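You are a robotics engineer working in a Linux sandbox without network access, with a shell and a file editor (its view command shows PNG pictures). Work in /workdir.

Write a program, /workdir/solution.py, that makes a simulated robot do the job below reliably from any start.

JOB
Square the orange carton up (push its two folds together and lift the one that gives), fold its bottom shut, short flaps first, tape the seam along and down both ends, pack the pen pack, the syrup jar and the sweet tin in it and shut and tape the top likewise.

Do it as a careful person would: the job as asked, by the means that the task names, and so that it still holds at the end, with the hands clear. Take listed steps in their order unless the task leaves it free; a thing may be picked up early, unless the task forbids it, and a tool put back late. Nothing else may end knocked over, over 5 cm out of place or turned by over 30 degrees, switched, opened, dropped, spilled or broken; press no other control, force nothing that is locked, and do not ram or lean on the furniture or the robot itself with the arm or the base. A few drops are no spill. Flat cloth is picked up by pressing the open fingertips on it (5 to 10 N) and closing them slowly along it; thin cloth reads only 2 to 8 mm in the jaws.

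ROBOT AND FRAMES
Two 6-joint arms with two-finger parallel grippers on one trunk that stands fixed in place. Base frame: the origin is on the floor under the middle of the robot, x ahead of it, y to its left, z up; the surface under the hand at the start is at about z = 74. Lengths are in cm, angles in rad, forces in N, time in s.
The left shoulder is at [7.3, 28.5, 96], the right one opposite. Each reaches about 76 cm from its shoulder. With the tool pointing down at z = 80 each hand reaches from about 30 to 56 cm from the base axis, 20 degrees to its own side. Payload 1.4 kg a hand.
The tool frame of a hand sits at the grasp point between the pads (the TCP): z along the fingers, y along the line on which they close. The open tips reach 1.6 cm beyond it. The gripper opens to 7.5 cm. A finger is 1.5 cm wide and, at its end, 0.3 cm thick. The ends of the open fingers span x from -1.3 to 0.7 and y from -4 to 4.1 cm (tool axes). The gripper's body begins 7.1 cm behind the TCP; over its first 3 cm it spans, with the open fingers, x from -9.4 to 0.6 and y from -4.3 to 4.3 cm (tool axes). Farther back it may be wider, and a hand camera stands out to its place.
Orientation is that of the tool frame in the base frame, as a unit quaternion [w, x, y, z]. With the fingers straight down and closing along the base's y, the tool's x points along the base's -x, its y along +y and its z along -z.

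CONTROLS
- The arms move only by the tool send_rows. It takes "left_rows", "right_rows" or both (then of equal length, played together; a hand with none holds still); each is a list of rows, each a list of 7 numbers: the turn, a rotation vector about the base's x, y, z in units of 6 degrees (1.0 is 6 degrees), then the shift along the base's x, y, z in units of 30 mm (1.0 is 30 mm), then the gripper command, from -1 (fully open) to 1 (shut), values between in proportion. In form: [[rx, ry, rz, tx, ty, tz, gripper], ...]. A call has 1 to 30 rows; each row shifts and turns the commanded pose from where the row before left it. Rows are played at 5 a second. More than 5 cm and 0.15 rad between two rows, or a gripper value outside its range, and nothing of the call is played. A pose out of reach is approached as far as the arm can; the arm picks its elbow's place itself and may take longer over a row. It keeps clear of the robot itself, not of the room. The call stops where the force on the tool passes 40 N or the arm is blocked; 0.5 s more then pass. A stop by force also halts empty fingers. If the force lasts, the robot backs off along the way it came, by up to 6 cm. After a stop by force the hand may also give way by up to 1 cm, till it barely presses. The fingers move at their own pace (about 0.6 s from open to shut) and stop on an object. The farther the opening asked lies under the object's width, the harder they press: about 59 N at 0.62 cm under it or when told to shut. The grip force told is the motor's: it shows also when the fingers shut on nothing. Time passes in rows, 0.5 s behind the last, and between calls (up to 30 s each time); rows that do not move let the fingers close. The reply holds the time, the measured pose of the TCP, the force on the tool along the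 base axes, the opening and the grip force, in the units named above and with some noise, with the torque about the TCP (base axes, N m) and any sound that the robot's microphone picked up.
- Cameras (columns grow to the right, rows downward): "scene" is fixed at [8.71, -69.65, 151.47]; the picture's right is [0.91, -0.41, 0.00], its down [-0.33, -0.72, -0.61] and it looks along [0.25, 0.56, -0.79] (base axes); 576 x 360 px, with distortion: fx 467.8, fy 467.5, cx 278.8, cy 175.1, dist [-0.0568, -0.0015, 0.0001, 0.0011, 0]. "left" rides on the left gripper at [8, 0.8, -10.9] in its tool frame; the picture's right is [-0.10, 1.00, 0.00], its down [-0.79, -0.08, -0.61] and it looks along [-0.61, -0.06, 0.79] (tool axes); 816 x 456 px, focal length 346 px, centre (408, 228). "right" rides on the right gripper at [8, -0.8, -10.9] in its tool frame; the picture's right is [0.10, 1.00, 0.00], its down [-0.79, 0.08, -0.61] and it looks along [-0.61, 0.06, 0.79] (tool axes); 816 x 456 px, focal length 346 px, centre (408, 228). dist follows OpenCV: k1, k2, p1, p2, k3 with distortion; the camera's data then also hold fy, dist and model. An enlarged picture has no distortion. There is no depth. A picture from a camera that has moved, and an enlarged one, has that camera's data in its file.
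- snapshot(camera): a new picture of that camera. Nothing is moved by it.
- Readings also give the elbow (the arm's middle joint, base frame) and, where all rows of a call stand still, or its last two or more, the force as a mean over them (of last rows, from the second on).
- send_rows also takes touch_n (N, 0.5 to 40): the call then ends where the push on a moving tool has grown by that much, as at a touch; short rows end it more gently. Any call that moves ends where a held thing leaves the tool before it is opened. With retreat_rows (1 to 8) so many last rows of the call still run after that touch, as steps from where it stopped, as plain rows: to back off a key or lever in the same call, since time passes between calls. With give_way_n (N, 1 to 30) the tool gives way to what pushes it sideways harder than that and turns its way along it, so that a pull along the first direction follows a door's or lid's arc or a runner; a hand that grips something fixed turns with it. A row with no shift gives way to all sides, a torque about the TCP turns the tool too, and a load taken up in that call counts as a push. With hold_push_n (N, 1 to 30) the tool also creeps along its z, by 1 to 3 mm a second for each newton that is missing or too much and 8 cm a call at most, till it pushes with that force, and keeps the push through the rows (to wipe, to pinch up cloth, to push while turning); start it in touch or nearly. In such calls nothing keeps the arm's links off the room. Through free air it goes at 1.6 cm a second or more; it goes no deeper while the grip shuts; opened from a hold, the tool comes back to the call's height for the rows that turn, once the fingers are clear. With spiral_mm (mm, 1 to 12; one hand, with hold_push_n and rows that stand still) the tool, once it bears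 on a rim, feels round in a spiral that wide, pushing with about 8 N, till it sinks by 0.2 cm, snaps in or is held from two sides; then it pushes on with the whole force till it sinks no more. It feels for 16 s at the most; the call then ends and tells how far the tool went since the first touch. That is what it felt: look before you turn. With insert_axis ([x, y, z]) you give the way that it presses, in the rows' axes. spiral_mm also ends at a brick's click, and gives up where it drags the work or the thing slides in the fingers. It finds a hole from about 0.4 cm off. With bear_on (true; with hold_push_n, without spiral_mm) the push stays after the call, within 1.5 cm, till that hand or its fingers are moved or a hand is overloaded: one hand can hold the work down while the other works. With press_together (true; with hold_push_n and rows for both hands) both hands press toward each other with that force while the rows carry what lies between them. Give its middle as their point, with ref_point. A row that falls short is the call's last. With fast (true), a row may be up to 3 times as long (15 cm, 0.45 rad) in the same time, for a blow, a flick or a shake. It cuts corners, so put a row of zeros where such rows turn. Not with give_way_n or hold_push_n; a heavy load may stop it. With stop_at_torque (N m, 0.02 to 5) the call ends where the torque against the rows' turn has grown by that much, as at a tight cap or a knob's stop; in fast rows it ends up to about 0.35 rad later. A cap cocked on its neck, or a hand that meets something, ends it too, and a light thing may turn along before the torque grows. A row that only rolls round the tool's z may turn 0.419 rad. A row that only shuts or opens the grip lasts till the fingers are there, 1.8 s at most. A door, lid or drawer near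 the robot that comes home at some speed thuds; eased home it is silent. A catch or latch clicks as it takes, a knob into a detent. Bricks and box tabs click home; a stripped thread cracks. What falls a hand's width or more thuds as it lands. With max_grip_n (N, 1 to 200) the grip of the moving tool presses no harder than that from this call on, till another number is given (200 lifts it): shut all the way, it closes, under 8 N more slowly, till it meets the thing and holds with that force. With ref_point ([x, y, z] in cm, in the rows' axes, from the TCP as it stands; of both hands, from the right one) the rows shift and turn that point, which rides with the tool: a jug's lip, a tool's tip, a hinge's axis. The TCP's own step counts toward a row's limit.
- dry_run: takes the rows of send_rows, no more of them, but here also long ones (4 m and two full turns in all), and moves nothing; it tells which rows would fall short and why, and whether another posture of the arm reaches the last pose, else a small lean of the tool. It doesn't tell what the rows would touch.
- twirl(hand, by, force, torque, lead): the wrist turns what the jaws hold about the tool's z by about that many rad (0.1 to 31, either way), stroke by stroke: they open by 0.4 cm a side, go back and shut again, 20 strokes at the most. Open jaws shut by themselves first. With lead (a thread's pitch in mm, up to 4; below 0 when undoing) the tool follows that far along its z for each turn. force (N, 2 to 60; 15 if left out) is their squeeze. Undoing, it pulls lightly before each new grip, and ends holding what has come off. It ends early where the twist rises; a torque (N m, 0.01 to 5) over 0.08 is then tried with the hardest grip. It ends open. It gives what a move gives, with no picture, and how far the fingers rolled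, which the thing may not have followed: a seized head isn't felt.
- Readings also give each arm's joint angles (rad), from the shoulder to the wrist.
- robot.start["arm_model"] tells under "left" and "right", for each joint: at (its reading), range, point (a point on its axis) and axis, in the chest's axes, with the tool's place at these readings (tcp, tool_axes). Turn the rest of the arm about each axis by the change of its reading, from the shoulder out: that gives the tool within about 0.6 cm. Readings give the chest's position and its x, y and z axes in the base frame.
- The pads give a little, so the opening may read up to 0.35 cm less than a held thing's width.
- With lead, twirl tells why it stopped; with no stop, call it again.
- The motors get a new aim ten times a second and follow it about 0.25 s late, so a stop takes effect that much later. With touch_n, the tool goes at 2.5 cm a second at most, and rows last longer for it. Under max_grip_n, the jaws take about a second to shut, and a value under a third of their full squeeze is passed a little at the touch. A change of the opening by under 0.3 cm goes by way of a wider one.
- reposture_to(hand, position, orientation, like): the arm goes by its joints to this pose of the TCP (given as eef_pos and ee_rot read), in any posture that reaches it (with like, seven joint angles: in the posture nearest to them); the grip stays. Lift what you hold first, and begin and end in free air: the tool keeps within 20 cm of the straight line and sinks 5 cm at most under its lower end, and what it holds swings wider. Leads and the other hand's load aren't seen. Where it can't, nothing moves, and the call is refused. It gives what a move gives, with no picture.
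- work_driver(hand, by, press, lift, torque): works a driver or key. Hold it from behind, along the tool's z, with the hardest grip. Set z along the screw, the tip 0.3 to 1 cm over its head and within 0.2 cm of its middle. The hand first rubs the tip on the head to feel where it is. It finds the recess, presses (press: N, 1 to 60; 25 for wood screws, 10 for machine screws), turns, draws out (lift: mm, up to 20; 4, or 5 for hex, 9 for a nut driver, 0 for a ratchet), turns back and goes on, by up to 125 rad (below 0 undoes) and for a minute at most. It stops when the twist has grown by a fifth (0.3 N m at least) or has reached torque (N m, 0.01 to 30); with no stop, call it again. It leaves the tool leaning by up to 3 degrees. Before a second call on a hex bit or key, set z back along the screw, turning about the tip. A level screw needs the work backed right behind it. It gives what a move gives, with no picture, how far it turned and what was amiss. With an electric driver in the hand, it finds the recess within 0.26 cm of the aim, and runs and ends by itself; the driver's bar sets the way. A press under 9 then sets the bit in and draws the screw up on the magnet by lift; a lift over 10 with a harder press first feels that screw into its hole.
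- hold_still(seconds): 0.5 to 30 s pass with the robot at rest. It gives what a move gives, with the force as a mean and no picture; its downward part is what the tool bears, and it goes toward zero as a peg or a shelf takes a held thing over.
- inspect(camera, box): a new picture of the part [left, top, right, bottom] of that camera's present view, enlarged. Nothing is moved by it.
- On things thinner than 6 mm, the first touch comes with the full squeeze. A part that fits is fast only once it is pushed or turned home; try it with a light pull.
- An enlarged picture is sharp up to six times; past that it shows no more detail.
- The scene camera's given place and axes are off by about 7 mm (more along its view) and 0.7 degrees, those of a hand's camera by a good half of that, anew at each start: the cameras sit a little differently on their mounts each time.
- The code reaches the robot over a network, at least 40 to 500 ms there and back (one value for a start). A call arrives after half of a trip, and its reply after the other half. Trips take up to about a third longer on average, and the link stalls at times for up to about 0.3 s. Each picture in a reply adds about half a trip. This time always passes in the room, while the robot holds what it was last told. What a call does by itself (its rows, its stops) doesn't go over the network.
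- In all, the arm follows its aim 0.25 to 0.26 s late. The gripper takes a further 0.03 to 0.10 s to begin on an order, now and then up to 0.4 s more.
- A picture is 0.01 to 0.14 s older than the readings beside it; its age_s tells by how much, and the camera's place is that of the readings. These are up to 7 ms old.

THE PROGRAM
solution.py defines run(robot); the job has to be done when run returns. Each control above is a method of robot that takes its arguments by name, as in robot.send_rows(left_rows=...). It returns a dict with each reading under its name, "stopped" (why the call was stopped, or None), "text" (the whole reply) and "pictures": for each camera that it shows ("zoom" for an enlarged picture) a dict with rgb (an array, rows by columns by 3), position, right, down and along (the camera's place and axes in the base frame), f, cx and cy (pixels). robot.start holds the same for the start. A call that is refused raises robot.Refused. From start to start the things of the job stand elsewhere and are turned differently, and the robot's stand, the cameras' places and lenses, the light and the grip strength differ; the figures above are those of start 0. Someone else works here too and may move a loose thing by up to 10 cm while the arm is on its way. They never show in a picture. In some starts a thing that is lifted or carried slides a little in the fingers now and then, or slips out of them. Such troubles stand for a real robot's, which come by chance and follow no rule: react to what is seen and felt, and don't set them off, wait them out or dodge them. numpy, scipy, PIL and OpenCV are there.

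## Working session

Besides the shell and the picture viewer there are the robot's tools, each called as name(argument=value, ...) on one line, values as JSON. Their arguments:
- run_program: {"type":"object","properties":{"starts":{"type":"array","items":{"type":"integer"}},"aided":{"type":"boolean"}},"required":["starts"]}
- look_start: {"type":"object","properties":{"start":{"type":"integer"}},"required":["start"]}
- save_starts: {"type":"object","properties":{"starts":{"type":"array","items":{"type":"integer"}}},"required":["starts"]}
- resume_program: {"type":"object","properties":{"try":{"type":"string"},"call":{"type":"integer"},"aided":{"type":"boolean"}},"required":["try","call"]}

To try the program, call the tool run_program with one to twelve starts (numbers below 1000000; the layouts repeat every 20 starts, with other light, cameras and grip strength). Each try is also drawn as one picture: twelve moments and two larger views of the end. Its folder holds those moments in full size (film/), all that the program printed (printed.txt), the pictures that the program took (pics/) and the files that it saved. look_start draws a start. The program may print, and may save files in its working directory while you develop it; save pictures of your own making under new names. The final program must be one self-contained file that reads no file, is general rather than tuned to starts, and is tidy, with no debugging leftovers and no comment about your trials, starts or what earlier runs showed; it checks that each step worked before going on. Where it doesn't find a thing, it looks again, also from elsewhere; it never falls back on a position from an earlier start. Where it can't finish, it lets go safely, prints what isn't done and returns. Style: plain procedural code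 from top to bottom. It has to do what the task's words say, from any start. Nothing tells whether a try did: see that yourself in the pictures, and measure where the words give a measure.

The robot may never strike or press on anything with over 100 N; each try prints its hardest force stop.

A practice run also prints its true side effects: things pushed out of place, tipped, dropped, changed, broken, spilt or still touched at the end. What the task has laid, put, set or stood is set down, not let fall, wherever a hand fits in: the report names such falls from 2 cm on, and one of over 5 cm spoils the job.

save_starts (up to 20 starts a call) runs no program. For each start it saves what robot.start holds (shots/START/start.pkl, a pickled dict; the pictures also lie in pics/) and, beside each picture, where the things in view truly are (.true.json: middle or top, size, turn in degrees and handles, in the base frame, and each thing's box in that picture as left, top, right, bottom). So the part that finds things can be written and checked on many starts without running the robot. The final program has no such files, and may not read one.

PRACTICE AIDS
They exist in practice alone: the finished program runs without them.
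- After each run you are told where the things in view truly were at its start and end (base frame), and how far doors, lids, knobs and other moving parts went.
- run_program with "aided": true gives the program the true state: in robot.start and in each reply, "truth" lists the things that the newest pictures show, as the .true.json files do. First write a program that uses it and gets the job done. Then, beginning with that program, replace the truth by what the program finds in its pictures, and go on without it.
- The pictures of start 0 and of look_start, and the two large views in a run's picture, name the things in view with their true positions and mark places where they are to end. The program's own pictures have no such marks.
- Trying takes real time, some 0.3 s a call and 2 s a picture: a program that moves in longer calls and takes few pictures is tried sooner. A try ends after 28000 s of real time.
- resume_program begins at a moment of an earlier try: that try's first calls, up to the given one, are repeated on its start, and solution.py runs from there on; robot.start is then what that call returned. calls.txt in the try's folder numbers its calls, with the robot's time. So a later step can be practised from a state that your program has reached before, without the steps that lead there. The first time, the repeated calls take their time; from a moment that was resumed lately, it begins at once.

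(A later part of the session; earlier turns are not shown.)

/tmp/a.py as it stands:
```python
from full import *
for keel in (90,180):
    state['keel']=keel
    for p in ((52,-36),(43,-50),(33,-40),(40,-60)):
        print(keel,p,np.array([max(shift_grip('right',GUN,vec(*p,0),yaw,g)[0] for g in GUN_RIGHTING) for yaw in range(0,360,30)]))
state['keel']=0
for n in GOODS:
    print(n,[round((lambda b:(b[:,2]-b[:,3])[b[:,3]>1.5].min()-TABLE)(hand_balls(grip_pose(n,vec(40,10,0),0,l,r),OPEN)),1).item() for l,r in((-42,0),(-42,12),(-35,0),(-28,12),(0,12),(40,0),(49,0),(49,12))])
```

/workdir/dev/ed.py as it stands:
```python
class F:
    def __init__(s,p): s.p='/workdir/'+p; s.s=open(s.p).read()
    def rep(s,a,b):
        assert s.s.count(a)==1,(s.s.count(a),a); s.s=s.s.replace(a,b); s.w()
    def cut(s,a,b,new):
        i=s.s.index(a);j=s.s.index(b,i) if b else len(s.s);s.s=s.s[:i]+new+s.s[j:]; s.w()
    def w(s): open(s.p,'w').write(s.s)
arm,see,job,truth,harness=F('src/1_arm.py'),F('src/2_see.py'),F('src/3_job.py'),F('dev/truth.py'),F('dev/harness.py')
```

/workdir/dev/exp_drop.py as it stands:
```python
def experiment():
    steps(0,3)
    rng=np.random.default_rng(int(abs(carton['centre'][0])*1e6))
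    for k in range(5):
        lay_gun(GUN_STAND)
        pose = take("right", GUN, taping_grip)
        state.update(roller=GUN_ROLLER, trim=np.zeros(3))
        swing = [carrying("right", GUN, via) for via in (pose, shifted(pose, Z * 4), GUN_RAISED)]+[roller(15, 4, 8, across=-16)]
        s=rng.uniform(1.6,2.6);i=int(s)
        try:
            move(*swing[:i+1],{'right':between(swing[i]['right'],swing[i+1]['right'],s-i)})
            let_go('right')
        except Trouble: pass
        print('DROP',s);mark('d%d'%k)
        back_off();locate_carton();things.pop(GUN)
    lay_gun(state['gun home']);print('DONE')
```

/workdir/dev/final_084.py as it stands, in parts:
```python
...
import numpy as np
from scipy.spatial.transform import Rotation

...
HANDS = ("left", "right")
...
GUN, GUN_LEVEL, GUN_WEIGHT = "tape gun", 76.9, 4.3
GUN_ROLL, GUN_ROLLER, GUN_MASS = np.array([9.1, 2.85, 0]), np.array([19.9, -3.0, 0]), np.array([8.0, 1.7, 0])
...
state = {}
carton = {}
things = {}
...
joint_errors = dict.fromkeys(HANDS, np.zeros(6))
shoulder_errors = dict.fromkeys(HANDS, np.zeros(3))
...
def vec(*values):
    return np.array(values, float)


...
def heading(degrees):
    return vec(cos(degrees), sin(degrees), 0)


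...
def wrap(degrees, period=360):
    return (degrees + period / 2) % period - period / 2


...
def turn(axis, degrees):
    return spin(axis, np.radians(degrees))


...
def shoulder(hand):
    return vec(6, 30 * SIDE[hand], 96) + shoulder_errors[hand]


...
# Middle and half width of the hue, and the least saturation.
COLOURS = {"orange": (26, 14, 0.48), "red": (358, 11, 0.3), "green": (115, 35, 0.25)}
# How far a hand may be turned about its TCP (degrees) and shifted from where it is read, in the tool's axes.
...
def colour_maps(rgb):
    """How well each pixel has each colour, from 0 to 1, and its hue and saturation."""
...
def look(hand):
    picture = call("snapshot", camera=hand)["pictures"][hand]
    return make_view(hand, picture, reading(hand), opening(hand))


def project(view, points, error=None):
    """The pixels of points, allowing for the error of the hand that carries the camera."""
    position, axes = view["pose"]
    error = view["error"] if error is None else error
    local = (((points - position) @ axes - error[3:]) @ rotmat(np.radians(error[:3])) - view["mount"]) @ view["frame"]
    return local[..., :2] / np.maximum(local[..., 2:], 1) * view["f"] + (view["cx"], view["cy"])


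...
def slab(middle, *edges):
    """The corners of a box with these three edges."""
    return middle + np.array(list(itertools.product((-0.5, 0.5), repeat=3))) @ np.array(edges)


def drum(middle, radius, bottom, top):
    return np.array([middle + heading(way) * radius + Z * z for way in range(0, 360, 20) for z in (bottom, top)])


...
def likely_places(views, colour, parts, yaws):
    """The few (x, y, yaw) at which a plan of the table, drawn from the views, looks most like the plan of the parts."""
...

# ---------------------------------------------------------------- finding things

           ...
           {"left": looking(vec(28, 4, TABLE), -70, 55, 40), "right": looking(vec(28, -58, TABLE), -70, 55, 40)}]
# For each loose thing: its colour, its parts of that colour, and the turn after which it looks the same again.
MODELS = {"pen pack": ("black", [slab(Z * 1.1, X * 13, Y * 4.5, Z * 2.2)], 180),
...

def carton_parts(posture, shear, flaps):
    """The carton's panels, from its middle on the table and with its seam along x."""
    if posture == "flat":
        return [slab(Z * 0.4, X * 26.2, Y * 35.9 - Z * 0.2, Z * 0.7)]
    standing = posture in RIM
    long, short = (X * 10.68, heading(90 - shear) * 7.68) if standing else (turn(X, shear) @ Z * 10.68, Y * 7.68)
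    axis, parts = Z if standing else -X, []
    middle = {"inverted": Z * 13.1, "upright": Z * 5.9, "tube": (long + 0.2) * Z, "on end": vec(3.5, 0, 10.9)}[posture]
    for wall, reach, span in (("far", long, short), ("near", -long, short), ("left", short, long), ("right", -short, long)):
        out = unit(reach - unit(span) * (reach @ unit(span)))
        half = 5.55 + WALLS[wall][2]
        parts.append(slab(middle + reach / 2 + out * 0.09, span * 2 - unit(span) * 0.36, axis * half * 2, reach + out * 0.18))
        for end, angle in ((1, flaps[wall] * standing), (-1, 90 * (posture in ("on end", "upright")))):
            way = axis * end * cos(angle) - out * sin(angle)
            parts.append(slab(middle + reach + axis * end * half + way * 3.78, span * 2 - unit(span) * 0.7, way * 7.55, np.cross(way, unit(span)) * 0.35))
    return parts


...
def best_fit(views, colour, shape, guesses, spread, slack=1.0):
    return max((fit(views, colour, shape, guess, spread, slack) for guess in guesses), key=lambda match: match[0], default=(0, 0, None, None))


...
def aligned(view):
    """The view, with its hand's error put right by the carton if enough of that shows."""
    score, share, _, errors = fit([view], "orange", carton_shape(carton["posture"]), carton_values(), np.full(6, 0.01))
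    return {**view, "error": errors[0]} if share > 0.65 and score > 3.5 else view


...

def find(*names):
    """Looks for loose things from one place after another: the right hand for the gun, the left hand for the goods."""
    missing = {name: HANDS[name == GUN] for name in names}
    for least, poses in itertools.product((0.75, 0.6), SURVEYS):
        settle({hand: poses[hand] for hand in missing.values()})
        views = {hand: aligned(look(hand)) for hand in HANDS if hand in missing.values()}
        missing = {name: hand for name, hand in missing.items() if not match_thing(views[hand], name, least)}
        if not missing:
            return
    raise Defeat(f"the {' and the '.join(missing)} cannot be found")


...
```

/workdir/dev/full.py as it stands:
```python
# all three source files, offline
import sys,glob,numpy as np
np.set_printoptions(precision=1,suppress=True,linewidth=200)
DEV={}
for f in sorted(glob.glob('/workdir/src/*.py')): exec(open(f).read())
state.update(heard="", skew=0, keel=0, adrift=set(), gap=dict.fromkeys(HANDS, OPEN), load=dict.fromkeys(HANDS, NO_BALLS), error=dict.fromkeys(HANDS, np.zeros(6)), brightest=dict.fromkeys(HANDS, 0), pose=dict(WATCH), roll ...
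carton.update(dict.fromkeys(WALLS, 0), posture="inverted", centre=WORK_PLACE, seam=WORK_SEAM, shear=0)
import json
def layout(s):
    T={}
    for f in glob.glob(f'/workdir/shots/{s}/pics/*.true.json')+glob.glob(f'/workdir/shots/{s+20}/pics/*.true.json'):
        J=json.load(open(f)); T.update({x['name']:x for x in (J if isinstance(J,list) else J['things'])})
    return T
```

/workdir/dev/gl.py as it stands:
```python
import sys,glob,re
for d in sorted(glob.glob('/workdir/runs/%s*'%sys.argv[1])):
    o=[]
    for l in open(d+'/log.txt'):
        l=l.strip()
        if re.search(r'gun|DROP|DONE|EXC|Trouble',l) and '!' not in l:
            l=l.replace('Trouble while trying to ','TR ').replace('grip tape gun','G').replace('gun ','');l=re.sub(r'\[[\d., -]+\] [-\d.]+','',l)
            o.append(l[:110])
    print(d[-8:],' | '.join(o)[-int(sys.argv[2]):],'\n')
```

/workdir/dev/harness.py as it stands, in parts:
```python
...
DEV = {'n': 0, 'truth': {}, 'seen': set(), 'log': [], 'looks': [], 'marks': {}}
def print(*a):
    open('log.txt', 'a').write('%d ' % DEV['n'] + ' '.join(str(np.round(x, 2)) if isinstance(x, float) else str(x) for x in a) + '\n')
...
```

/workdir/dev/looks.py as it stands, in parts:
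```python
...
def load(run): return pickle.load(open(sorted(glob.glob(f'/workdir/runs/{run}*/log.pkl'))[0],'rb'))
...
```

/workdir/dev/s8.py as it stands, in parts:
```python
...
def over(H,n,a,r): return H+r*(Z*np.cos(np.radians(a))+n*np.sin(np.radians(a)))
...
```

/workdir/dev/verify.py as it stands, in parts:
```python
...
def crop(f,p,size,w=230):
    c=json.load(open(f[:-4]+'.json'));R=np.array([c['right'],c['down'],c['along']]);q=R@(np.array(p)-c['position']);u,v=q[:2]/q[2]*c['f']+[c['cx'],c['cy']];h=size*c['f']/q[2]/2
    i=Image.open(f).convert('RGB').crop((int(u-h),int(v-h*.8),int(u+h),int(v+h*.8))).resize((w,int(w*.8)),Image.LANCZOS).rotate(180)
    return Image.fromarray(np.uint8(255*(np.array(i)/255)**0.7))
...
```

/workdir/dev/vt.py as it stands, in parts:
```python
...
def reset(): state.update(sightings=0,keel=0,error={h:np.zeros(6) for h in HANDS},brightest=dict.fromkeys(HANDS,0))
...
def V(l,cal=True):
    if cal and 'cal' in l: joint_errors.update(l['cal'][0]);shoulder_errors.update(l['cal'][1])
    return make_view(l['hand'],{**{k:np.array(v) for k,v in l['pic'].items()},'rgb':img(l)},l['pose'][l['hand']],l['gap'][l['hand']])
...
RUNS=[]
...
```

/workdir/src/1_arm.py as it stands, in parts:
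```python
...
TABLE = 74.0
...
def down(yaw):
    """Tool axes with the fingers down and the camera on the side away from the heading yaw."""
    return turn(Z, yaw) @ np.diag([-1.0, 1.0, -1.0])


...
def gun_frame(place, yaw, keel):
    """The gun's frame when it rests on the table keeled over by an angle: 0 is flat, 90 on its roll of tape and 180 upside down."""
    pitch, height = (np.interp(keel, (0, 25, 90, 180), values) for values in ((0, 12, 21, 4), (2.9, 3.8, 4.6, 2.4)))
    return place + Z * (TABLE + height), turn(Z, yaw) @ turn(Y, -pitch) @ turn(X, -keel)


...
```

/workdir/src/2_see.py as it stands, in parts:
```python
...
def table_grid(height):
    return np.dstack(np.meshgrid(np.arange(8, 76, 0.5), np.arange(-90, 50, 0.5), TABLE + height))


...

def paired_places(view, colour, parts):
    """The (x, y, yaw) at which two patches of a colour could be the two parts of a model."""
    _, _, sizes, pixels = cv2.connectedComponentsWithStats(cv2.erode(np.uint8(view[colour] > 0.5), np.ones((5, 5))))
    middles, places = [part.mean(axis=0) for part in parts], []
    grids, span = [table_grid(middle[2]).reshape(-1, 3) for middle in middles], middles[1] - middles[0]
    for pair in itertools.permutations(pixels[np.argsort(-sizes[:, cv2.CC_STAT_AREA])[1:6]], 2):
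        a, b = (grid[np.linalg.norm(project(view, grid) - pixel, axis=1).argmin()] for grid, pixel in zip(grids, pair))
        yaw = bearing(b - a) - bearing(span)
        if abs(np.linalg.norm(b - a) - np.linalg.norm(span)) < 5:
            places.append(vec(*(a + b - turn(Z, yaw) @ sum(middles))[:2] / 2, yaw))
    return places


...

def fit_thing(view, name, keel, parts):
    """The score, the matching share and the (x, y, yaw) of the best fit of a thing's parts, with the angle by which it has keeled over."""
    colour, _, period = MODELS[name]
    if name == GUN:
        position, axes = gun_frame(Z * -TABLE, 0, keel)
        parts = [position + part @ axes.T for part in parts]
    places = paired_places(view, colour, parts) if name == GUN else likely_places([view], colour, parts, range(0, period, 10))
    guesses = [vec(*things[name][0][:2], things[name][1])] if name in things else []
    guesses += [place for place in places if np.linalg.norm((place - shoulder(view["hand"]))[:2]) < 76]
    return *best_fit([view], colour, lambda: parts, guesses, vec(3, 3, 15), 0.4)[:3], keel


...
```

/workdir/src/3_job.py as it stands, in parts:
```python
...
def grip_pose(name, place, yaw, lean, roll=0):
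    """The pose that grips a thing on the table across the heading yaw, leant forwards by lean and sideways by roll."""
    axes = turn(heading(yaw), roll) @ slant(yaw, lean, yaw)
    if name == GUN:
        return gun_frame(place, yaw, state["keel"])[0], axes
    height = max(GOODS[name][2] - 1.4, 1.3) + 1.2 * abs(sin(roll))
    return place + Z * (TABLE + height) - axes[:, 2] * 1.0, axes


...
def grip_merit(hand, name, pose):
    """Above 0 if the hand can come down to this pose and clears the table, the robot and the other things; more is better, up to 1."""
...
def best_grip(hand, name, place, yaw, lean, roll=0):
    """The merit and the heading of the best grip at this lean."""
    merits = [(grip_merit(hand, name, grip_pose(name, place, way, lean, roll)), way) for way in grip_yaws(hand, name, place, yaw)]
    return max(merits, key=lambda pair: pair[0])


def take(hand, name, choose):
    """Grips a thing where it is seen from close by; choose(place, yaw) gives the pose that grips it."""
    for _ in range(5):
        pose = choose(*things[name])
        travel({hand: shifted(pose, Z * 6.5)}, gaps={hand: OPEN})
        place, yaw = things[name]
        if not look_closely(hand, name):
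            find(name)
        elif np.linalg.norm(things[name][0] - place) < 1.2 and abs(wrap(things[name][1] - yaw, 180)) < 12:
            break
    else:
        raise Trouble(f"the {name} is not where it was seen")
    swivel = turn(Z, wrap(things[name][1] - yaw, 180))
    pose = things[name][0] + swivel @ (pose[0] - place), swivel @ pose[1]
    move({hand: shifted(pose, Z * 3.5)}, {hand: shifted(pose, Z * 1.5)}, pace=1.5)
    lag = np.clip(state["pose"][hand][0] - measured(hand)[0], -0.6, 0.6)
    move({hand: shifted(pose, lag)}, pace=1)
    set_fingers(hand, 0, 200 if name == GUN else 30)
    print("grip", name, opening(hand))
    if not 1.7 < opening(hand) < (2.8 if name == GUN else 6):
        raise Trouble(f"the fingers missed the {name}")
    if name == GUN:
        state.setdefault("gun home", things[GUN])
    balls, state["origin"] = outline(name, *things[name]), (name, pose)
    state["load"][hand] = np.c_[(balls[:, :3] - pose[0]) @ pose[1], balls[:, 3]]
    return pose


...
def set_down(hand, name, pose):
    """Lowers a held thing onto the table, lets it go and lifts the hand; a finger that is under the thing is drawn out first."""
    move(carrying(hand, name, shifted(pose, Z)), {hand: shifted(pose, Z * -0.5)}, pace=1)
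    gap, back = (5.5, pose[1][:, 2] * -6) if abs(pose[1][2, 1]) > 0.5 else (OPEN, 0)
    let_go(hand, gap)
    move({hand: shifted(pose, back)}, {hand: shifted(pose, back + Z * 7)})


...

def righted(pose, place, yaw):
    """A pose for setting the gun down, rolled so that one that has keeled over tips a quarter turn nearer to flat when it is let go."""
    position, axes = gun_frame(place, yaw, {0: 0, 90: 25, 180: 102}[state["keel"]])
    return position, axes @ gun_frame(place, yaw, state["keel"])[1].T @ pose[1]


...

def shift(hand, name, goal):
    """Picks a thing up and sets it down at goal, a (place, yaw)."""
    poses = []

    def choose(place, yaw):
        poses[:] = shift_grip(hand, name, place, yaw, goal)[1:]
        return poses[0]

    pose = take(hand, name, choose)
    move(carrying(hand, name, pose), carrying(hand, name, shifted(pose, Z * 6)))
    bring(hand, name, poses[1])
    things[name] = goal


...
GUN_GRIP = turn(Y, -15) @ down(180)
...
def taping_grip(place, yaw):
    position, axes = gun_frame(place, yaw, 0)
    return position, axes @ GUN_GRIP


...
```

View /workdir/v/a.png

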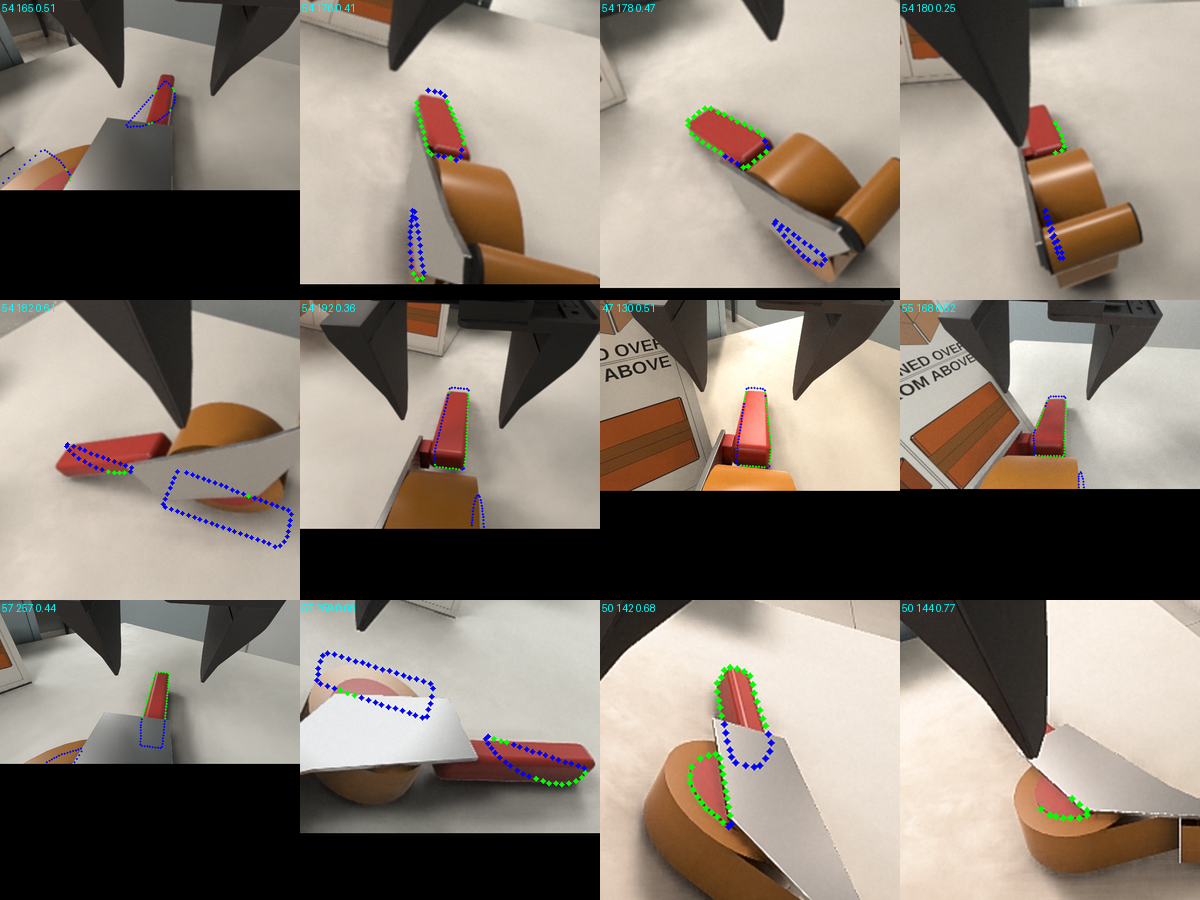

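```bash
cd /workdir; cat > /tmp/e.py <<'E'
from ed import *
arm.rep('from scipy.spatial','from scipy.optimize import minimize\nfrom scipy.spatial')
see.rep('"red": (358, 11, 0.3),','"buff": (30, 14, 0.32), "red": (358, 11, 0.3),')
see.cut('def paired_places','# ---------------------------------------------------------------- finding things','')
see.cut('# For each loose thing: its colour','def carton_parts','''# For each good: its colour, its parts of that colour, and the turn after which it looks the same again.
MODELS = {"pen pack": ("black", [slab(Z * 1.1, X * 13, Y * 4.5, Z * 2.2)], 180),
          "syrup jar": ("red", [drum(0, 2.4, 2.5, 3.8)], 10),
          "sweet tin": ("green", [drum(0, 2.6, 0, 2.8)], 10)}
# The gun's handle, the two ends of its hub, its roll, its roller and its side plate; they are red (1), buff (2) or neither (0).
GUN_PARTS = [(1, slab(X * -3, X * 12.6, Y * 2.1, Z * 3.1)), (1, drum(GUN_ROLL, 3.7, 2.4, 2.6)), (1, drum(GUN_ROLL, 3.7, -2.6, -2.4)),
             (2, drum(GUN_ROLL, 5.3, -2.4, 2.4)), (2, drum(GUN_ROLLER, 1.4, -2.4, 2.4)),
             (0, np.array([(x, y, -2.8) for x, y in ((1.9, -1.3), (1.9, 4), (11.7, 4.5), (19.7, -2.6), (19.4, -3.4))]))]


''')
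see.cut('def fit_thing','def find(','''def fit_good(view, name):
    """The share of a good's outline that is found in the view, and its (x, y, yaw)."""
    colour, parts, period = MODELS[name]
    guesses = [vec(*things[name][0][:2], things[name][1])] if name in things else []
    guesses += [place for place in likely_places([view], colour, parts, range(0, period, 10)) if in_reach(view["hand"], place)]
    return best_fit([view], colour, lambda: parts, guesses, vec(3, 3, 15), 0.4)[1:3]


def in_reach(hand, place):
    return np.linalg.norm((place - shoulder(hand))[:2]) < 76


def gun_cover(view, colours, keel, values):
    """For a gun at these (x, y, yaw): how many pixels it would paint red and buff, and how many of them have that colour."""
    position, axes = gun_frame(values * (1, 1, 0), values[2], keel)
    eye, painted = (view["position"] - position) @ axes, np.zeros(colours.shape[1:], np.uint8)
    for colour, corners in sorted(GUN_PARTS, key=lambda part: (round(part[1][:, 2].mean(), 1) * eye[2], part[1].mean(axis=0) @ eye)):
        cv2.fillConvexPoly(painted, cv2.convexHull(np.int32(project(view, position + corners @ axes.T) * 8)), colour, shift=4)
    return np.array([[layer[painted == colour].sum() for colour in (1, 2)] for layer in colours])[[0, 0, 1, 2], [0, 1, 0, 1]].reshape(2, 2)


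def fit_gun(view, keels):
    """The share of the gun's colours that is found in the view, its (x, y, yaw), and by which of these angles it has keeled over."""
    def misfit(values, keel):
        painted, matching = gun_cover(view, colours, keel, values)
        return (0.45 * painted - matching) @ (1, 0.5)

    colours = np.array([view["free"], view["free"] * view["red"], view["free"] * view["buff"]])[:, ::2, ::2]
    _, _, sizes, patches = cv2.connectedComponentsWithStats(cv2.erode(np.uint8(view["red"] > 0.5), np.ones((5, 5))))
    grid, fits = table_grid(3).reshape(-1, 3), []
    handles = [grid[np.linalg.norm(project(view, grid) - patch, axis=1).argmin()] for patch in patches[np.argsort(-sizes[:, cv2.CC_STAT_AREA])[1:5]]]
    guesses = [vec(*(handle + heading(yaw) * 4)[:2], yaw) for handle in handles if in_reach("right", handle) for yaw in range(0, 360, 12)]
    for keel in keels:
        for guess in sorted(guesses, key=lambda values: misfit(values, keel))[:2]:
            options = {"initial_simplex": guess + np.vstack([np.diag([2, 2, 8]), [0, 0, 0]]), "xatol": 0.1, "fatol": 2}
            fits.append((minimize(misfit, guess, keel, "Nelder-Mead", options=options), keel))
    if not fits:
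        return 0, None, None
    best, keel = min(fits, key=lambda pair: pair[0].fun)
    painted, matching = gun_cover(view, colours, keel, best.x)
    DEV["fits"] = [min([f.fun for f, k in fits if k == keel]) for keel in keels], matching / (painted + 20), painted
    return min(matching / (painted + 20) + (0, 0.35)), best.x, keel


def match_thing(view, name, least, keels=(0, 90, 180)):
    """Notes where a thing lies, and for the gun which way up, if at least this share of it is found in the view."""
    share, values, keel = fit_gun(view, keels) if name == GUN else (*fit_good(view, name), state["keel"])
    DEV["share"] = f"{share:.2f}" + f" k{keel}" * bool(keel)
    if share >= least:
        things[name], state["keel"] = (values * (1, 1, 0), wrap(values[2], 360 if name == GUN else MODELS[name][2])), keel
    return share >= least


def look_closely(hand, name):
    return match_thing(look(hand), name, 0.5, [state["keel"]])


''')
see.rep('part[1].mean(axis=0) @ eye))','-np.linalg.norm(part[1].mean(axis=0) - eye)))')
E
./py /tmp/e.py
cat > dev/gunset.py <<'E'
from vt import *
import fnmatch,pickle
S=[]
for r in [r for r in RUNS if r[:3] in('081','083','085','086','087') or r=='076_start48']:
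    reset();L=load(r)['looks'];k=0;joint_errors.update(dict.fromkeys(HANDS,np.zeros(6)));shoulder_errors.update(dict.fromkeys(HANDS,np.zeros(3)));had=set()
    for i,l in enumerate(L):
        if l['hand']!='right':continue
        k+=1
        if k<6:V(l)
        if l.get('name')!=GUN:continue
        T=[m['truth'][GUN] for m in L[i:] if GUN in m['seen']]
        if not T:continue
        t=T[0];key=tuple(np.round(vec(*l['pic']['position'])/5))+tuple(np.round(vec(*t['centre'])/5))+(round(t['yaw']/20),t.get('tilt',0))
        if key in had:continue
        had.add(key);v=V(l);carton.update(l['carton']);far=l['kind']!='look_closely'
        if far:v=aligned(v)
        ke=90*round(t.get('tilt',0)/90);G=gun_frame(vec(0,0,0),t['yaw'],ke)[1]
        S.append(dict(tag=f"{r[1:3]}_{r[9:]}:{l['n']}",far=far,v={k:x for k,x in v.items() if k not in COLOURS and k not in('hue','saturation','black','rgb')},png=l['pic']['rgb'],p=(vec(*t['centre'])-G@vec(5.5,2,0))*(1,1,0),yaw=t['yaw'],keel=ke))
pickle.dump(S,open('/tmp/gunset.pkl','wb'));print(len(S))
E
cat > dev/vgun.py <<'E'
from vt import *
import pickle
from multiprocessing import Pool
S=pickle.load(open('/tmp/gunset.pkl','rb'))
def f(s):
    rgb=cv2.imdecode(s['png'],1);v={**s['v'],'rgb':rgb,**colour_maps(rgb)};things.clear();t=time.process_time();DEV['fits']=None
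    sh,x,k=fit_gun(v,(0,90,180) if s['far'] else [s['keel']])
    e=np.r_[((x*(1,1,0)-s['p'])@turn(Z,s['yaw']))[:2],wrap(x[2]-s['yaw'])] if x is not None else np.full(3,99.)
    return sh,e,k,time.process_time()-t,DEV['fits']
R=Pool(2).map(f,S);print('cpu',np.mean([r[3] for r in R]));n=0
for far in (True,False):
    for keel in (0,90,180):
        Q=[(s,r) for s,r in zip(S,R) if s['far']==far and s['keel']==keel];least=.75 if far else .5
        good=[r for s,r in Q if r[0]>=least and r[2]==keel and np.abs(r[1]/(3,3,15)).max()<1];E=np.array([r[1] for r in good])
        print('far' if far else 'close',keel,len(good),'/',len(Q),'mean',E.mean(axis=0),'sd',np.round(E.std(axis=0),2).tolist(),'max',np.abs(E).max(axis=0),'share',np.round(np.percentile([r[0] for r in good],(0,10,50)),2).tolist())
        print('   missed',*[f"{s['tag']}({r[0]:.2f})" for s,r in Q if r[0]<least][:14])
        for s,r in Q:
            if r[0]>=min(least,.6) and not (r[2]==keel and np.abs(r[1]/(3,3,15)).max()<1) and (n:=n+1)<14:print('   WRONG',s['tag'],'%.2f'%r[0],r[1],r[2],*[np.array(x) for x in r[4]])
E
./py dev/gunset.py; ./py dev/vgun.py
```

```text
237
cpu 0.23810858530379764
far 0 29 / 49 mean [-0.6  0.4 -0.8] sd [0.59, 0.69, 1.3] max [2.4 1.9 3.4] share [0.75, 0.8, 0.84]
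   missed 81_51:471(0.74) 81_51:473(0.58) 81_51:475(0.75) 81_53:5(0.35) 83_58:6(0.73) 83_58:9(0.75) 85_40:102(0.03) 85_54:103(0.00) 85_57:94(0.35)
   WRONG 76_48:5 0.77 [  8.2   4.  159.7] 90 [-192.2 -379.9 -254.8] [0.8 0.9] [686. 571.]
   WRONG 81_40:6 0.83 [  8.2   3.2 165.5] 90 [-257.  -508.  -346.3] [0.8 0.9] [795. 734.]
   WRONG 81_47:9 0.81 [  10.    -1.1 -153.2] 180 [-243.1 -309.5 -440.6] [0.8 0.7] [984. 497.]
   WRONG 83_55:6 0.82 [  8.2   5.4 111.8] 90 [-498.5 -645.4 -495.2] [0.8 0.6] [1091. 2975.]
   WRONG 83_57:6 0.90 [  7.    3.4 158.2] 90 [-178.6 -561.4 -379.4] [0.9 0.9] [ 663. 1047.]
   WRONG 85_40:6 0.82 [  8.3   3.2 165.3] 90 [-246.2 -507.6 -345.8] [0.8 0.9] [795. 761.]
   WRONG 85_47:9 0.81 [  10.    -1.1 -153.8] 180 [-246.  -312.3 -449.4] [0.8 0.7] [1015.  553.]
   WRONG 85_50:6 0.81 [  7.    4.  176.2] 90 [-118.8 -498.1 -349.2] [0.8 0.9] [ 682. 1139.]
   WRONG 85_54:6 0.80 [  8.5   4.  157.1] 90 [-163.  -495.3 -339.9] [0.8 0.8] [ 719. 1221.]
   WRONG 85_55:6 0.81 [  7.9   5.4 111.4] 90 [-505.4 -648.3 -500.5] [0.8 0.6] [1085. 2957.]
   WRONG 85_57:6 0.91 [  6.9   3.5 158.6] 90 [-173.4 -556.5 -374. ] [0.9 0.9] [ 649. 1007.]
far 90 14 / 25 mean [0.  0.1 0.5] sd [0.32, 0.37, 1.08] max [0.6 0.7 2.3] share [0.76, 0.76, 0.78]
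   missed 81_53:831(0.61) 81_53:833(0.69) 85_40:152(0.58) 85_47:120(0.69) 85_47:141(0.66) 85_50:162(0.71) 85_50:164(0.70) 85_50:166(0.24) 85_54:176(0.67) 85_54:178(0.72) 85_54:180(0.40)
far 180 7 / 26 mean [-0.4 -0.1  1.3] sd [0.47, 0.35, 1.04] max [0.7 0.9 2.1] share [0.75, 0.75, 0.77]
   missed 76_48:495(0.66) 76_48:497(0.35) 76_48:499(0.64) 85_40:133(0.35) 85_40:135(0.35) 85_50:142(0.74) 85_50:144(0.35) 85_50:146(0.54) 85_54:159(0.74) 85_54:161(0.62) 85_54:163(0.73) 85_57:124(0.35) 85_57:126(0.74) 85_57:128(0.07)
close 0 114 / 122 mean [-0.3  0.2 -0.8] sd [0.24, 0.23, 1.12] max [1.2 1.1 5.9] share [0.74, 0.86, 0.93]
   missed 81_21:279(0.35) 83_57:186(0.35) 85_40:113(0.35) 85_50:125(0.35) 85_54:142(0.35) 85_55:139(0.35)
   WRONG 83_55:194 0.73 [   9.3    0.5 -138.4] 0 [-505.8] [0.9 0.4] [1051.  898.]
   WRONG 85_40:104 0.55 [  -6.6    0.1 -179.2] 0 [-684.4] [0.8 0.2] [2360. 1556.]
close 90 2 / 9 mean [-1.  -0.2 -0.7] sd [1.3, 0.29, 0.43] max [2.3 0.5 1.2] share [0.75, 0.75, 0.77]
   missed 85_40:164(0.35) 85_47:143(0.47) 85_47:180(0.35) 85_55:181(0.40) 85_55:207(0.40) 85_55:220(0.35)
close 180 6 / 6 mean [-0.3 -0.1  1.2] sd [0.35, 0.21, 0.41] max [0.7 0.4 2. ] share [0.78, 0.79, 0.82]
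   missed
```

```bash
cd /workdir && cat > dev/vgun2.py <<'E'
from vt import *
import pickle
from PIL import Image,ImageDraw
S={s['tag']:s for s in pickle.load(open('/tmp/gunset.pkl','rb'))};out=[]
for a in sys.argv[1:]:
    s=S[a];rgb=cv2.imdecode(s['png'],1);v={**s['v'],'rgb':rgb,**colour_maps(rgb)}
    sh,x,k=fit_gun(v,[s['keel']])
    if x is None:x,k=vec(*s['p'][:2],s['yaw']),s['keel']
    pos,ax=gun_frame(x*(1,1,0),x[2],k)
    im=np.uint8(rgb*.6+np.dstack([v['red']*100,v['buff']*100,v['red']*0]));im=cv2.resize(im,None,fx=3,fy=3)
    for c,P in GUN_PARTS:cv2.polylines(im,[cv2.convexHull(np.int32(project(v,pos+P@ax.T)*3+1))],True,(0,255,255) if c==1 else (0,0,255),2)
    u,w=project(v,s['p']+heading(s['yaw'])*3+Z*77)*3;h=3*17*346/np.linalg.norm(v['position']-pos)*(1 if s['far'] else .7)
    i=Image.fromarray(im).crop((int(u-h),int(w-h),int(u+h),int(w+h))).resize((300,300),Image.LANCZOS).rotate(180);ImageDraw.Draw(i).text((2,2),f"{a} {sh:.2f}",fill=(255,255,255));out.append(i)
W=Image.new('RGB',(1200,300*((len(out)+3)//4)))
for k,i in enumerate(out):W.paste(i,(k%4*300,k//4*300))
W.save('v/a.png')
E
./py dev/vgun2.py 81_51:471 81_51:473 85_40:102 85_54:103 81_53:833 85_47:120 85_47:143 85_54:182 85_54:161 85_54:163 85_57:128 85_40:104
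```

```text
(no output)
```

View /workdir/v/a.png

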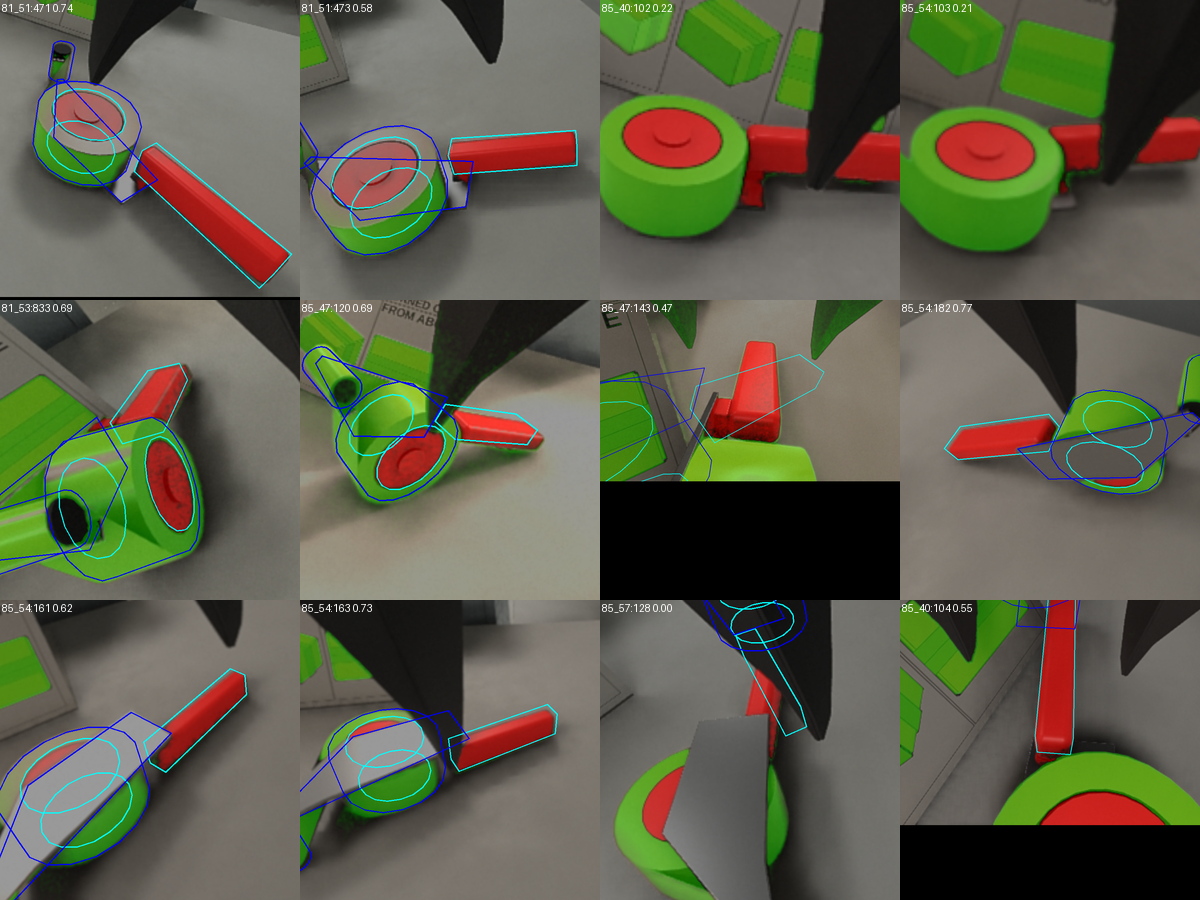

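```bash
cd /workdir && cat > /tmp/e.py <<'E'
from ed import *
see.cut("# The gun's handle, the two",'def carton_parts','''# The gun's parts, each with its label: the side plate (0), the red handle (1), the red hub (2), the buff roll of tape and roller (3).
GUN_PARTS = [(0, np.array([(x, y, -2.8) for x, y in ((1.9, -1.3), (1.9, 4), (11.7, 4.5), (19.7, -2.6), (19.4, -3.4))])),
             (1, np.vstack([slab(X * -3.1, X * 13, Y * width, Z * height) for width, height in ((2.1, 2.2), (1.1, 3.3))])),
             (2, drum(GUN_ROLL, 3.7, 2.5, 2.6)), (2, drum(GUN_ROLL, 3.7, -2.6, -2.5)),
             (3, drum(GUN_ROLL, 5.3, -2.4, 2.4)), (3, drum(GUN_ROLLER, 1.4, -2.4, 2.4))]


''')
see.cut('def gun_cover','def match_thing','''def gun_cover(view, colours, keel, values):
    """How many pixels the handle, the hub and the tape of a gun at these (x, y, yaw) would cover, and how many of them have the right colour."""
    position, axes = gun_frame(values * (1, 1, 0), values[2], keel)
    eye, labels = (view["position"] - position) @ axes, np.zeros(colours[0].shape, np.uint8)
    for label, corners in sorted(GUN_PARTS, key=lambda part: (round(part[1][:, 2].mean(), 1) * eye[2], -np.linalg.norm(part[1].mean(axis=0) - eye))):
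        cv2.fillConvexPoly(labels, cv2.convexHull(np.int32(project(view, position + corners @ axes.T) * 8)), label, shift=4)
    covers = [(labels == label) & view["free"][::2, ::2] for label in (1, 2, 3)]
    return np.array([(np.count_nonzero(cover), np.count_nonzero(cover & colour)) for cover, colour in zip(covers, colours)]).T


def gun_guesses(view):
    """The (x, y, yaw) at which the gun was last noted, and those at which a large red patch would be its handle or its hub."""
    _, _, sizes, patches = cv2.connectedComponentsWithStats(cv2.erode(np.uint8(view["red"] > 0.4), np.ones((5, 5))))
    grid = table_grid(4).reshape(-1, 3)
    points = [grid[np.linalg.norm(project(view, grid) - patch, axis=1).argmin()] for patch in patches[np.argsort(-sizes[:, cv2.CC_STAT_AREA])[1:5]]]
    return noted(GUN) + [vec(*(point - turn(Z, yaw) @ part)[:2], yaw)
                         for point in points if in_reach("right", point) for part in (X * -3.5, GUN_ROLL) for yaw in range(0, 360, 12)]


def fit_gun(view, keels):
    """The share of the gun's colours that is found in the view, its (x, y, yaw), and by which of these angles it has keeled over."""
    def misfit(values, keel):
        covered, matching = gun_cover(view, colours, keel, values)
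        return (covered * (0.5, 0.4, 0.3) - matching) @ (1.2, 1, 0.4)

    colours, guesses, fits = [view[colour][::2, ::2] > 0.4 for colour in ("red", "red", "buff")], gun_guesses(view), []
    for keel in keels:
        for guess in sorted(guesses, key=lambda values: misfit(values, keel))[:3]:
            options = {"initial_simplex": guess + np.vstack([np.diag([2, 2, 8]), np.zeros(3)]), "xatol": 0.1, "fatol": 2}
            fits.append((minimize(misfit, guess, keel, "Nelder-Mead", options=options), keel))
    if not fits:
        return 0, None, None
    best, keel = min(fits, key=lambda pair: pair[0].fun)
    covered, matching = gun_cover(view, colours, keel, best.x)
    DEV["fits"] = [min([f.fun for f, k in fits if k == keel]) for keel in keels], matching, covered
    return min((matching + (0, 50, 50)) / (covered + (20, 50, 50)) + (0, 0.3, 0.5)), best.x, keel


''')
see.rep('''    guesses = [vec(*things[name][0][:2], things[name][1])] if name in things else []
    guesses += [place for place in likely_places([view], colour, parts, range(0, period, 10)) if in_reach(view["hand"], place)]
''','''    guesses = noted(name) + [place for place in likely_places([view], colour, parts, range(0, period, 10)) if in_reach("left", place)]
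''')
see.rep('''def in_reach(hand, place):
    return np.linalg.norm((place - shoulder(hand))[:2]) < 76


''','')
see.rep('''def fit_good(''','''def noted(name):
    return [things[name][0] + Z * things[name][1]] if name in things else []


def in_reach(hand, place):
    return np.linalg.norm((place - shoulder(hand))[:2]) < 76


def fit_good(''')
E
./py /tmp/e.py; sed -i "s/things.clear();t=time/things.clear();things.update({} if s['far'] else {GUN:(s['p']+(.8,-.6,0),s['yaw']+3)});t=time/" dev/vgun.py; ./py dev/vgun.py
```

```text
cpu 0.2839532132869197
far 0 38 / 49 mean [-0.5  0.4 -0.5] sd [0.73, 0.66, 0.86] max [2.6 1.7 2.2] share [0.82, 0.85, 0.92]
   missed 76_48:5(0.00) 81_40:6(0.00) 81_51:471(0.64) 83_55:6(0.00) 83_57:6(0.00) 85_40:6(0.00) 85_40:102(0.71) 85_50:6(0.70) 85_54:103(0.08) 85_55:6(0.00) 85_57:6(0.00)
far 90 22 / 25 mean [0.1 0.  0.5] sd [0.31, 0.42, 1.19] max [0.6 1.2 2.1] share [0.76, 0.78, 0.84]
   missed 81_53:831(0.70) 85_40:152(0.74) 85_50:166(0.51)
far 180 19 / 26 mean [-0.2  0.3  1.3] sd [0.59, 0.45, 0.61] max [1.6 0.9 2.3] share [0.78, 0.81, 0.85]
   missed 76_48:497(0.73) 76_48:499(0.68) 85_50:144(0.00) 85_50:146(0.68) 85_57:122(0.55) 85_57:128(0.00) 85_57:164(0.00)
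close 0 122 / 122 mean [-0.4  0.2 -0.8] sd [0.26, 0.23, 1.0] max [1.3 1.1 5.7] share [0.71, 0.9, 0.95]
   missed
close 90 4 / 9 mean [-0.5 -0.1  0. ] sd [0.16, 0.13, 0.27] max [0.7 0.3 0.4] share [0.53, 0.59, 0.75]
   missed 85_47:122(0.49) 85_47:143(0.00) 85_54:192(0.48) 85_55:168(0.00) 85_55:181(0.00)
close 180 6 / 6 mean [-0.2 -0.2  1. ] sd [0.3, 0.2, 0.37] max [0.6 0.4 1.6] share [0.82, 0.82, 0.86]
   missed
```

```bash
cd /workdir && sed -i "s/    sh,x,k=fit_gun(v,\[s\['keel'\]\])/    things.clear();things.update({} if s['far'] else {GUN:(s['p'],s['yaw'])});sh,x,k=fit_gun(v,[s['keel']]);print(a,DEV.get('fits'))/" dev/vgun2.py; ./py dev/vgun2.py 85_47:122 85_47:143 85_54:192 85_55:168 81_51:471 85_54:103 85_57:122 85_57:164
```

```text
85_47:122 ([np.float64(-1549.5600000000002)], array([   0,  362, 8029]), array([  491,   378, 13152]))
85_47:143 ([np.float64(-2180.68)], array([    0,   309, 10642]), array([  158,   468, 17526]))
85_54:192 ([np.float64(-2133.08)], array([2074,    0, 3958]), array([2292,  215, 3981]))
85_55:168 ([np.float64(-2139.9600000000005)], array([    0,   241, 10468]), array([    0,   488, 17442]))
81_51:471 ([np.float64(-750.28)], array([1269,   66,  603]), array([1350,  296, 1261]))
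85_54:103 ([np.float64(-401.4800000000001)], array([  2, 296, 934]), array([   6,  364, 1011]))
85_57:122 ([np.float64(-143.8)], array([133,   0, 633]), array([273,  68, 650]))
85_57:164 ([np.float64(0.0)], array([0, 0, 0]), array([0, 0, 0]))
```

View /workdir/v/a.png

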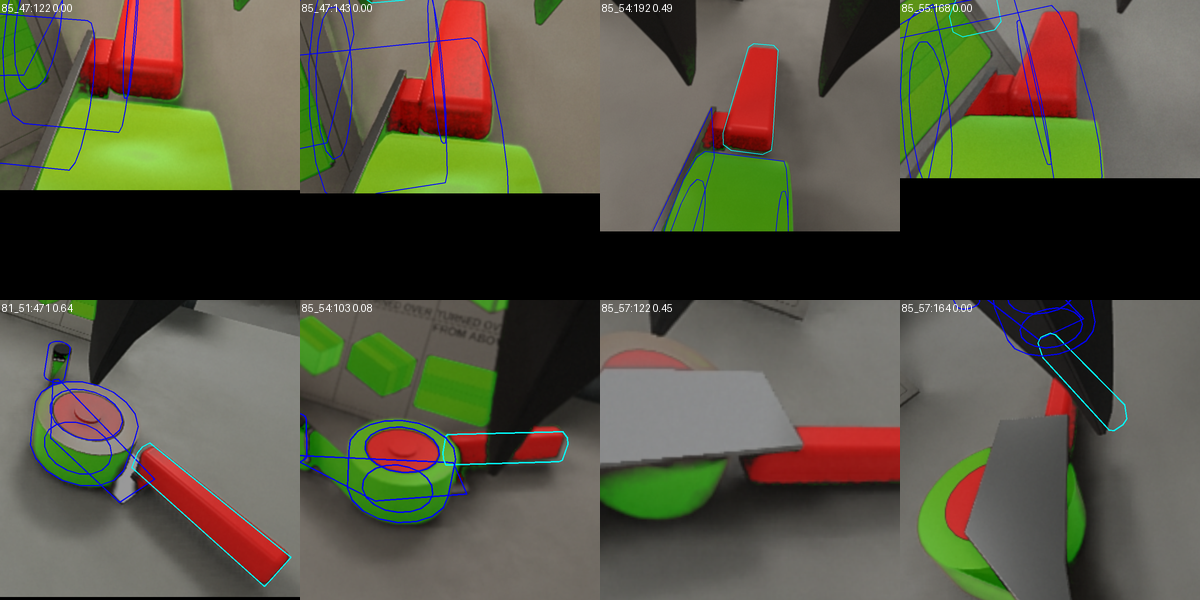

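```bash
cd /workdir && cat > /tmp/e.py <<'E'
from ed import *
see.rep('(covered * (0.5, 0.4, 0.3) - matching) @ (1.2, 1, 0.4)','(covered * (0.2, 0.15, 0.1) - matching) / np.sqrt(covered + 50) @ (1.2, 1, 0.5)')
see.rep('''    return min((matching + (0, 50, 50)) / (covered + (20, 50, 50)) + (0, 0.3, 0.5)), best.x, keel''','''    doubt = covered[0] * vec(0, 0.2, 0.2)
    return min((matching + doubt) / (covered + doubt + 15) + (0, 0.3, 0.4)), best.x, keel''')
E
./py /tmp/e.py; sed -i "s/far=far,/far=far,old=L[min(i+1,len(L)-1)]['things'].get(GUN),/" dev/gunset.py; ./py dev/gunset.py; cat >> dev/vgun.py <<'E'
E=np.array([np.r_[((s['old'][0]-s['p'])@turn(Z,s['yaw']))[:2],wrap(s['old'][1]-s['yaw'])] for s in S if not s['far'] and s['keel']==0 and s['old'] and s['old'][1]!=50 and s['tag'][:2]<'86']);E=E[np.abs(E).max(axis=1)<4];print('old',len(E),E.mean(axis=0),E.std(axis=0).round(2).tolist())
E
./py dev/vgun.py
```

```text
237
cpu 0.27851225332489443
far 0 40 / 49 mean [-0.6  0.4 -0.5] sd [0.69, 0.67, 0.88] max [2.4 1.8 2.2] share [0.8, 0.85, 0.93]
   missed 76_48:5(0.00) 81_40:6(0.00) 83_55:6(0.00) 83_57:6(0.00) 85_40:6(0.00) 85_40:102(0.71) 85_54:103(0.10) 85_55:6(0.00) 85_57:6(0.00)
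far 90 21 / 25 mean [0.1 0.1 0.5] sd [0.33, 0.44, 1.13] max [0.7 1.2 2.1] share [0.78, 0.81, 0.86]
   missed 81_53:831(0.70) 85_40:152(0.59) 85_50:166(0.41) 85_54:180(0.47)
far 180 20 / 26 mean [-0.2  0.3  1.3] sd [0.61, 0.45, 0.68] max [1.6 0.9 2.2] share [0.81, 0.84, 0.87]
   missed 76_48:497(0.74) 76_48:499(0.67) 85_50:144(0.00) 85_50:146(0.69) 85_57:128(0.40) 85_57:164(0.00)
close 0 122 / 122 mean [-0.3  0.2 -0.8] sd [0.26, 0.23, 1.03] max [1.2 1.2 5.6] share [0.84, 0.9, 0.95]
   missed
close 90 9 / 9 mean [-0.6 -0.1 -0.1] sd [0.7, 0.19, 0.35] max [2.4 0.5 0.5] share [0.9, 0.91, 0.94]
   missed
close 180 6 / 6 mean [-0.2 -0.2  1. ] sd [0.31, 0.2, 0.4] max [0.5 0.4 1.7] share [0.82, 0.83, 0.88]
   missed
old 76 [-0.3  0.2 -0.8] [0.31, 0.26, 0.47]
```

```bash
cd /workdir && cat > /tmp/e.py <<'E'
from ed import *
job.rep('''        return gun_frame(place, yaw, state["keel"])[0], axes''','''        return place + Z * (TABLE + 2.9), axes''')
job.cut('def righted(','def shift(','''def keeled_grips(here, there, axes):
    """The poses that grip a gun that has keeled over, behind its side plate, and set it down so that it tips a quarter turn nearer to flat."""
    frames = gun_frame(*here, state["keel"]), gun_frame(*there, {90: 25, 180: 102}[state["keel"]])
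    return [(position - turned[:, 0] * 1.8, turned @ frames[0][1].T @ axes) for position, turned in frames]


def shift_grip(hand, name, place, yaw, goal):
    """The merit of the best way to move a thing to goal, and the poses in which it is picked up and set down."""
    best = (-99, None, None)
    for roll, lean in itertools.product((0, 6, -6, 12, -12), sorted(range(-42, 50, 7), key=abs)):
        ease = 1 - abs(lean) / 150 - abs(roll) / 20
        if ease <= best[0]:
            continue
        if name == GUN:
            ways = [(yaw + flip, goal[1] + flip) for flip in (0, 180)]
        else:
            ways = [(best_grip(hand, name, place, yaw, lean, roll)[1], best_grip(hand, name, *goal, lean)[1])]
        for here, there in ways:
            poses = grip_pose(name, place, here, lean, roll), grip_pose(name, goal[0], there, lean)
            if name == GUN and state["keel"]:
                poses = keeled_grips((place, yaw), goal, poses[0][1])
            merit = min(grip_merit(hand, name, pose) for pose in poses)
            best = max(best, (min(merit, merit * ease), *poses), key=lambda choice: choice[0])
    return best


''')
job.rep('(2.8 if name == GUN else 6)','(2.8 if name == GUN and not state["keel"] else 6)')
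job.rep('gap, back = (5.5,','gap, back = (6,')
job.rep('''    position, axes = gun_frame(place, yaw, 0)
    return position, axes @ GUN_GRIP''','''    return gun_frame(place, yaw, 0)[0], turn(Z, yaw) @ GUN_GRIP''')
job.rep('place + Z * (TABLE + 2.9), axes','gun_frame(place, yaw, 0)[0], axes')
E
./py /tmp/e.py; ./py /tmp/a.py | head -8; sed -i 's/rng.uniform(1.6,2.6)/rng.uniform(2.0,3.0)/; s/range(5)/range(6)/' dev/exp_drop.py; ./mk < dev/exp_drop.py
```

```text
90 (52, -36) [1. 1. 1. 1. 1. 1. 1. 1. 1. 1. 1. 1.]
90 (43, -50) [1 1 1 1 1 1 1 1 1 1 1 1]
90 (33, -40) [1 1 1 1 1 1 1 1 1 1 1 1]
90 (40, -60) [1. 1. 1. 1. 1. 1. 1. 1. 1. 1. 1. 1.]
180 (52, -36) [1.  1.  1.  1.  0.6 0.6 0.6 0.6 0.9 1.  1.  1. ]
180 (43, -50) [1.  1.  1.  0.8 0.6 0.6 0.6 0.6 1.  1.  1.  1. ]
180 (33, -40) [1.  1.  1.  1.  0.6 0.6 0.6 0.6 1.  1.  1.  1. ]
180 (40, -60) [1.  1.  1.  0.6 0.6 0.6 0.6 1.  1.  1.  1.  1. ]
```

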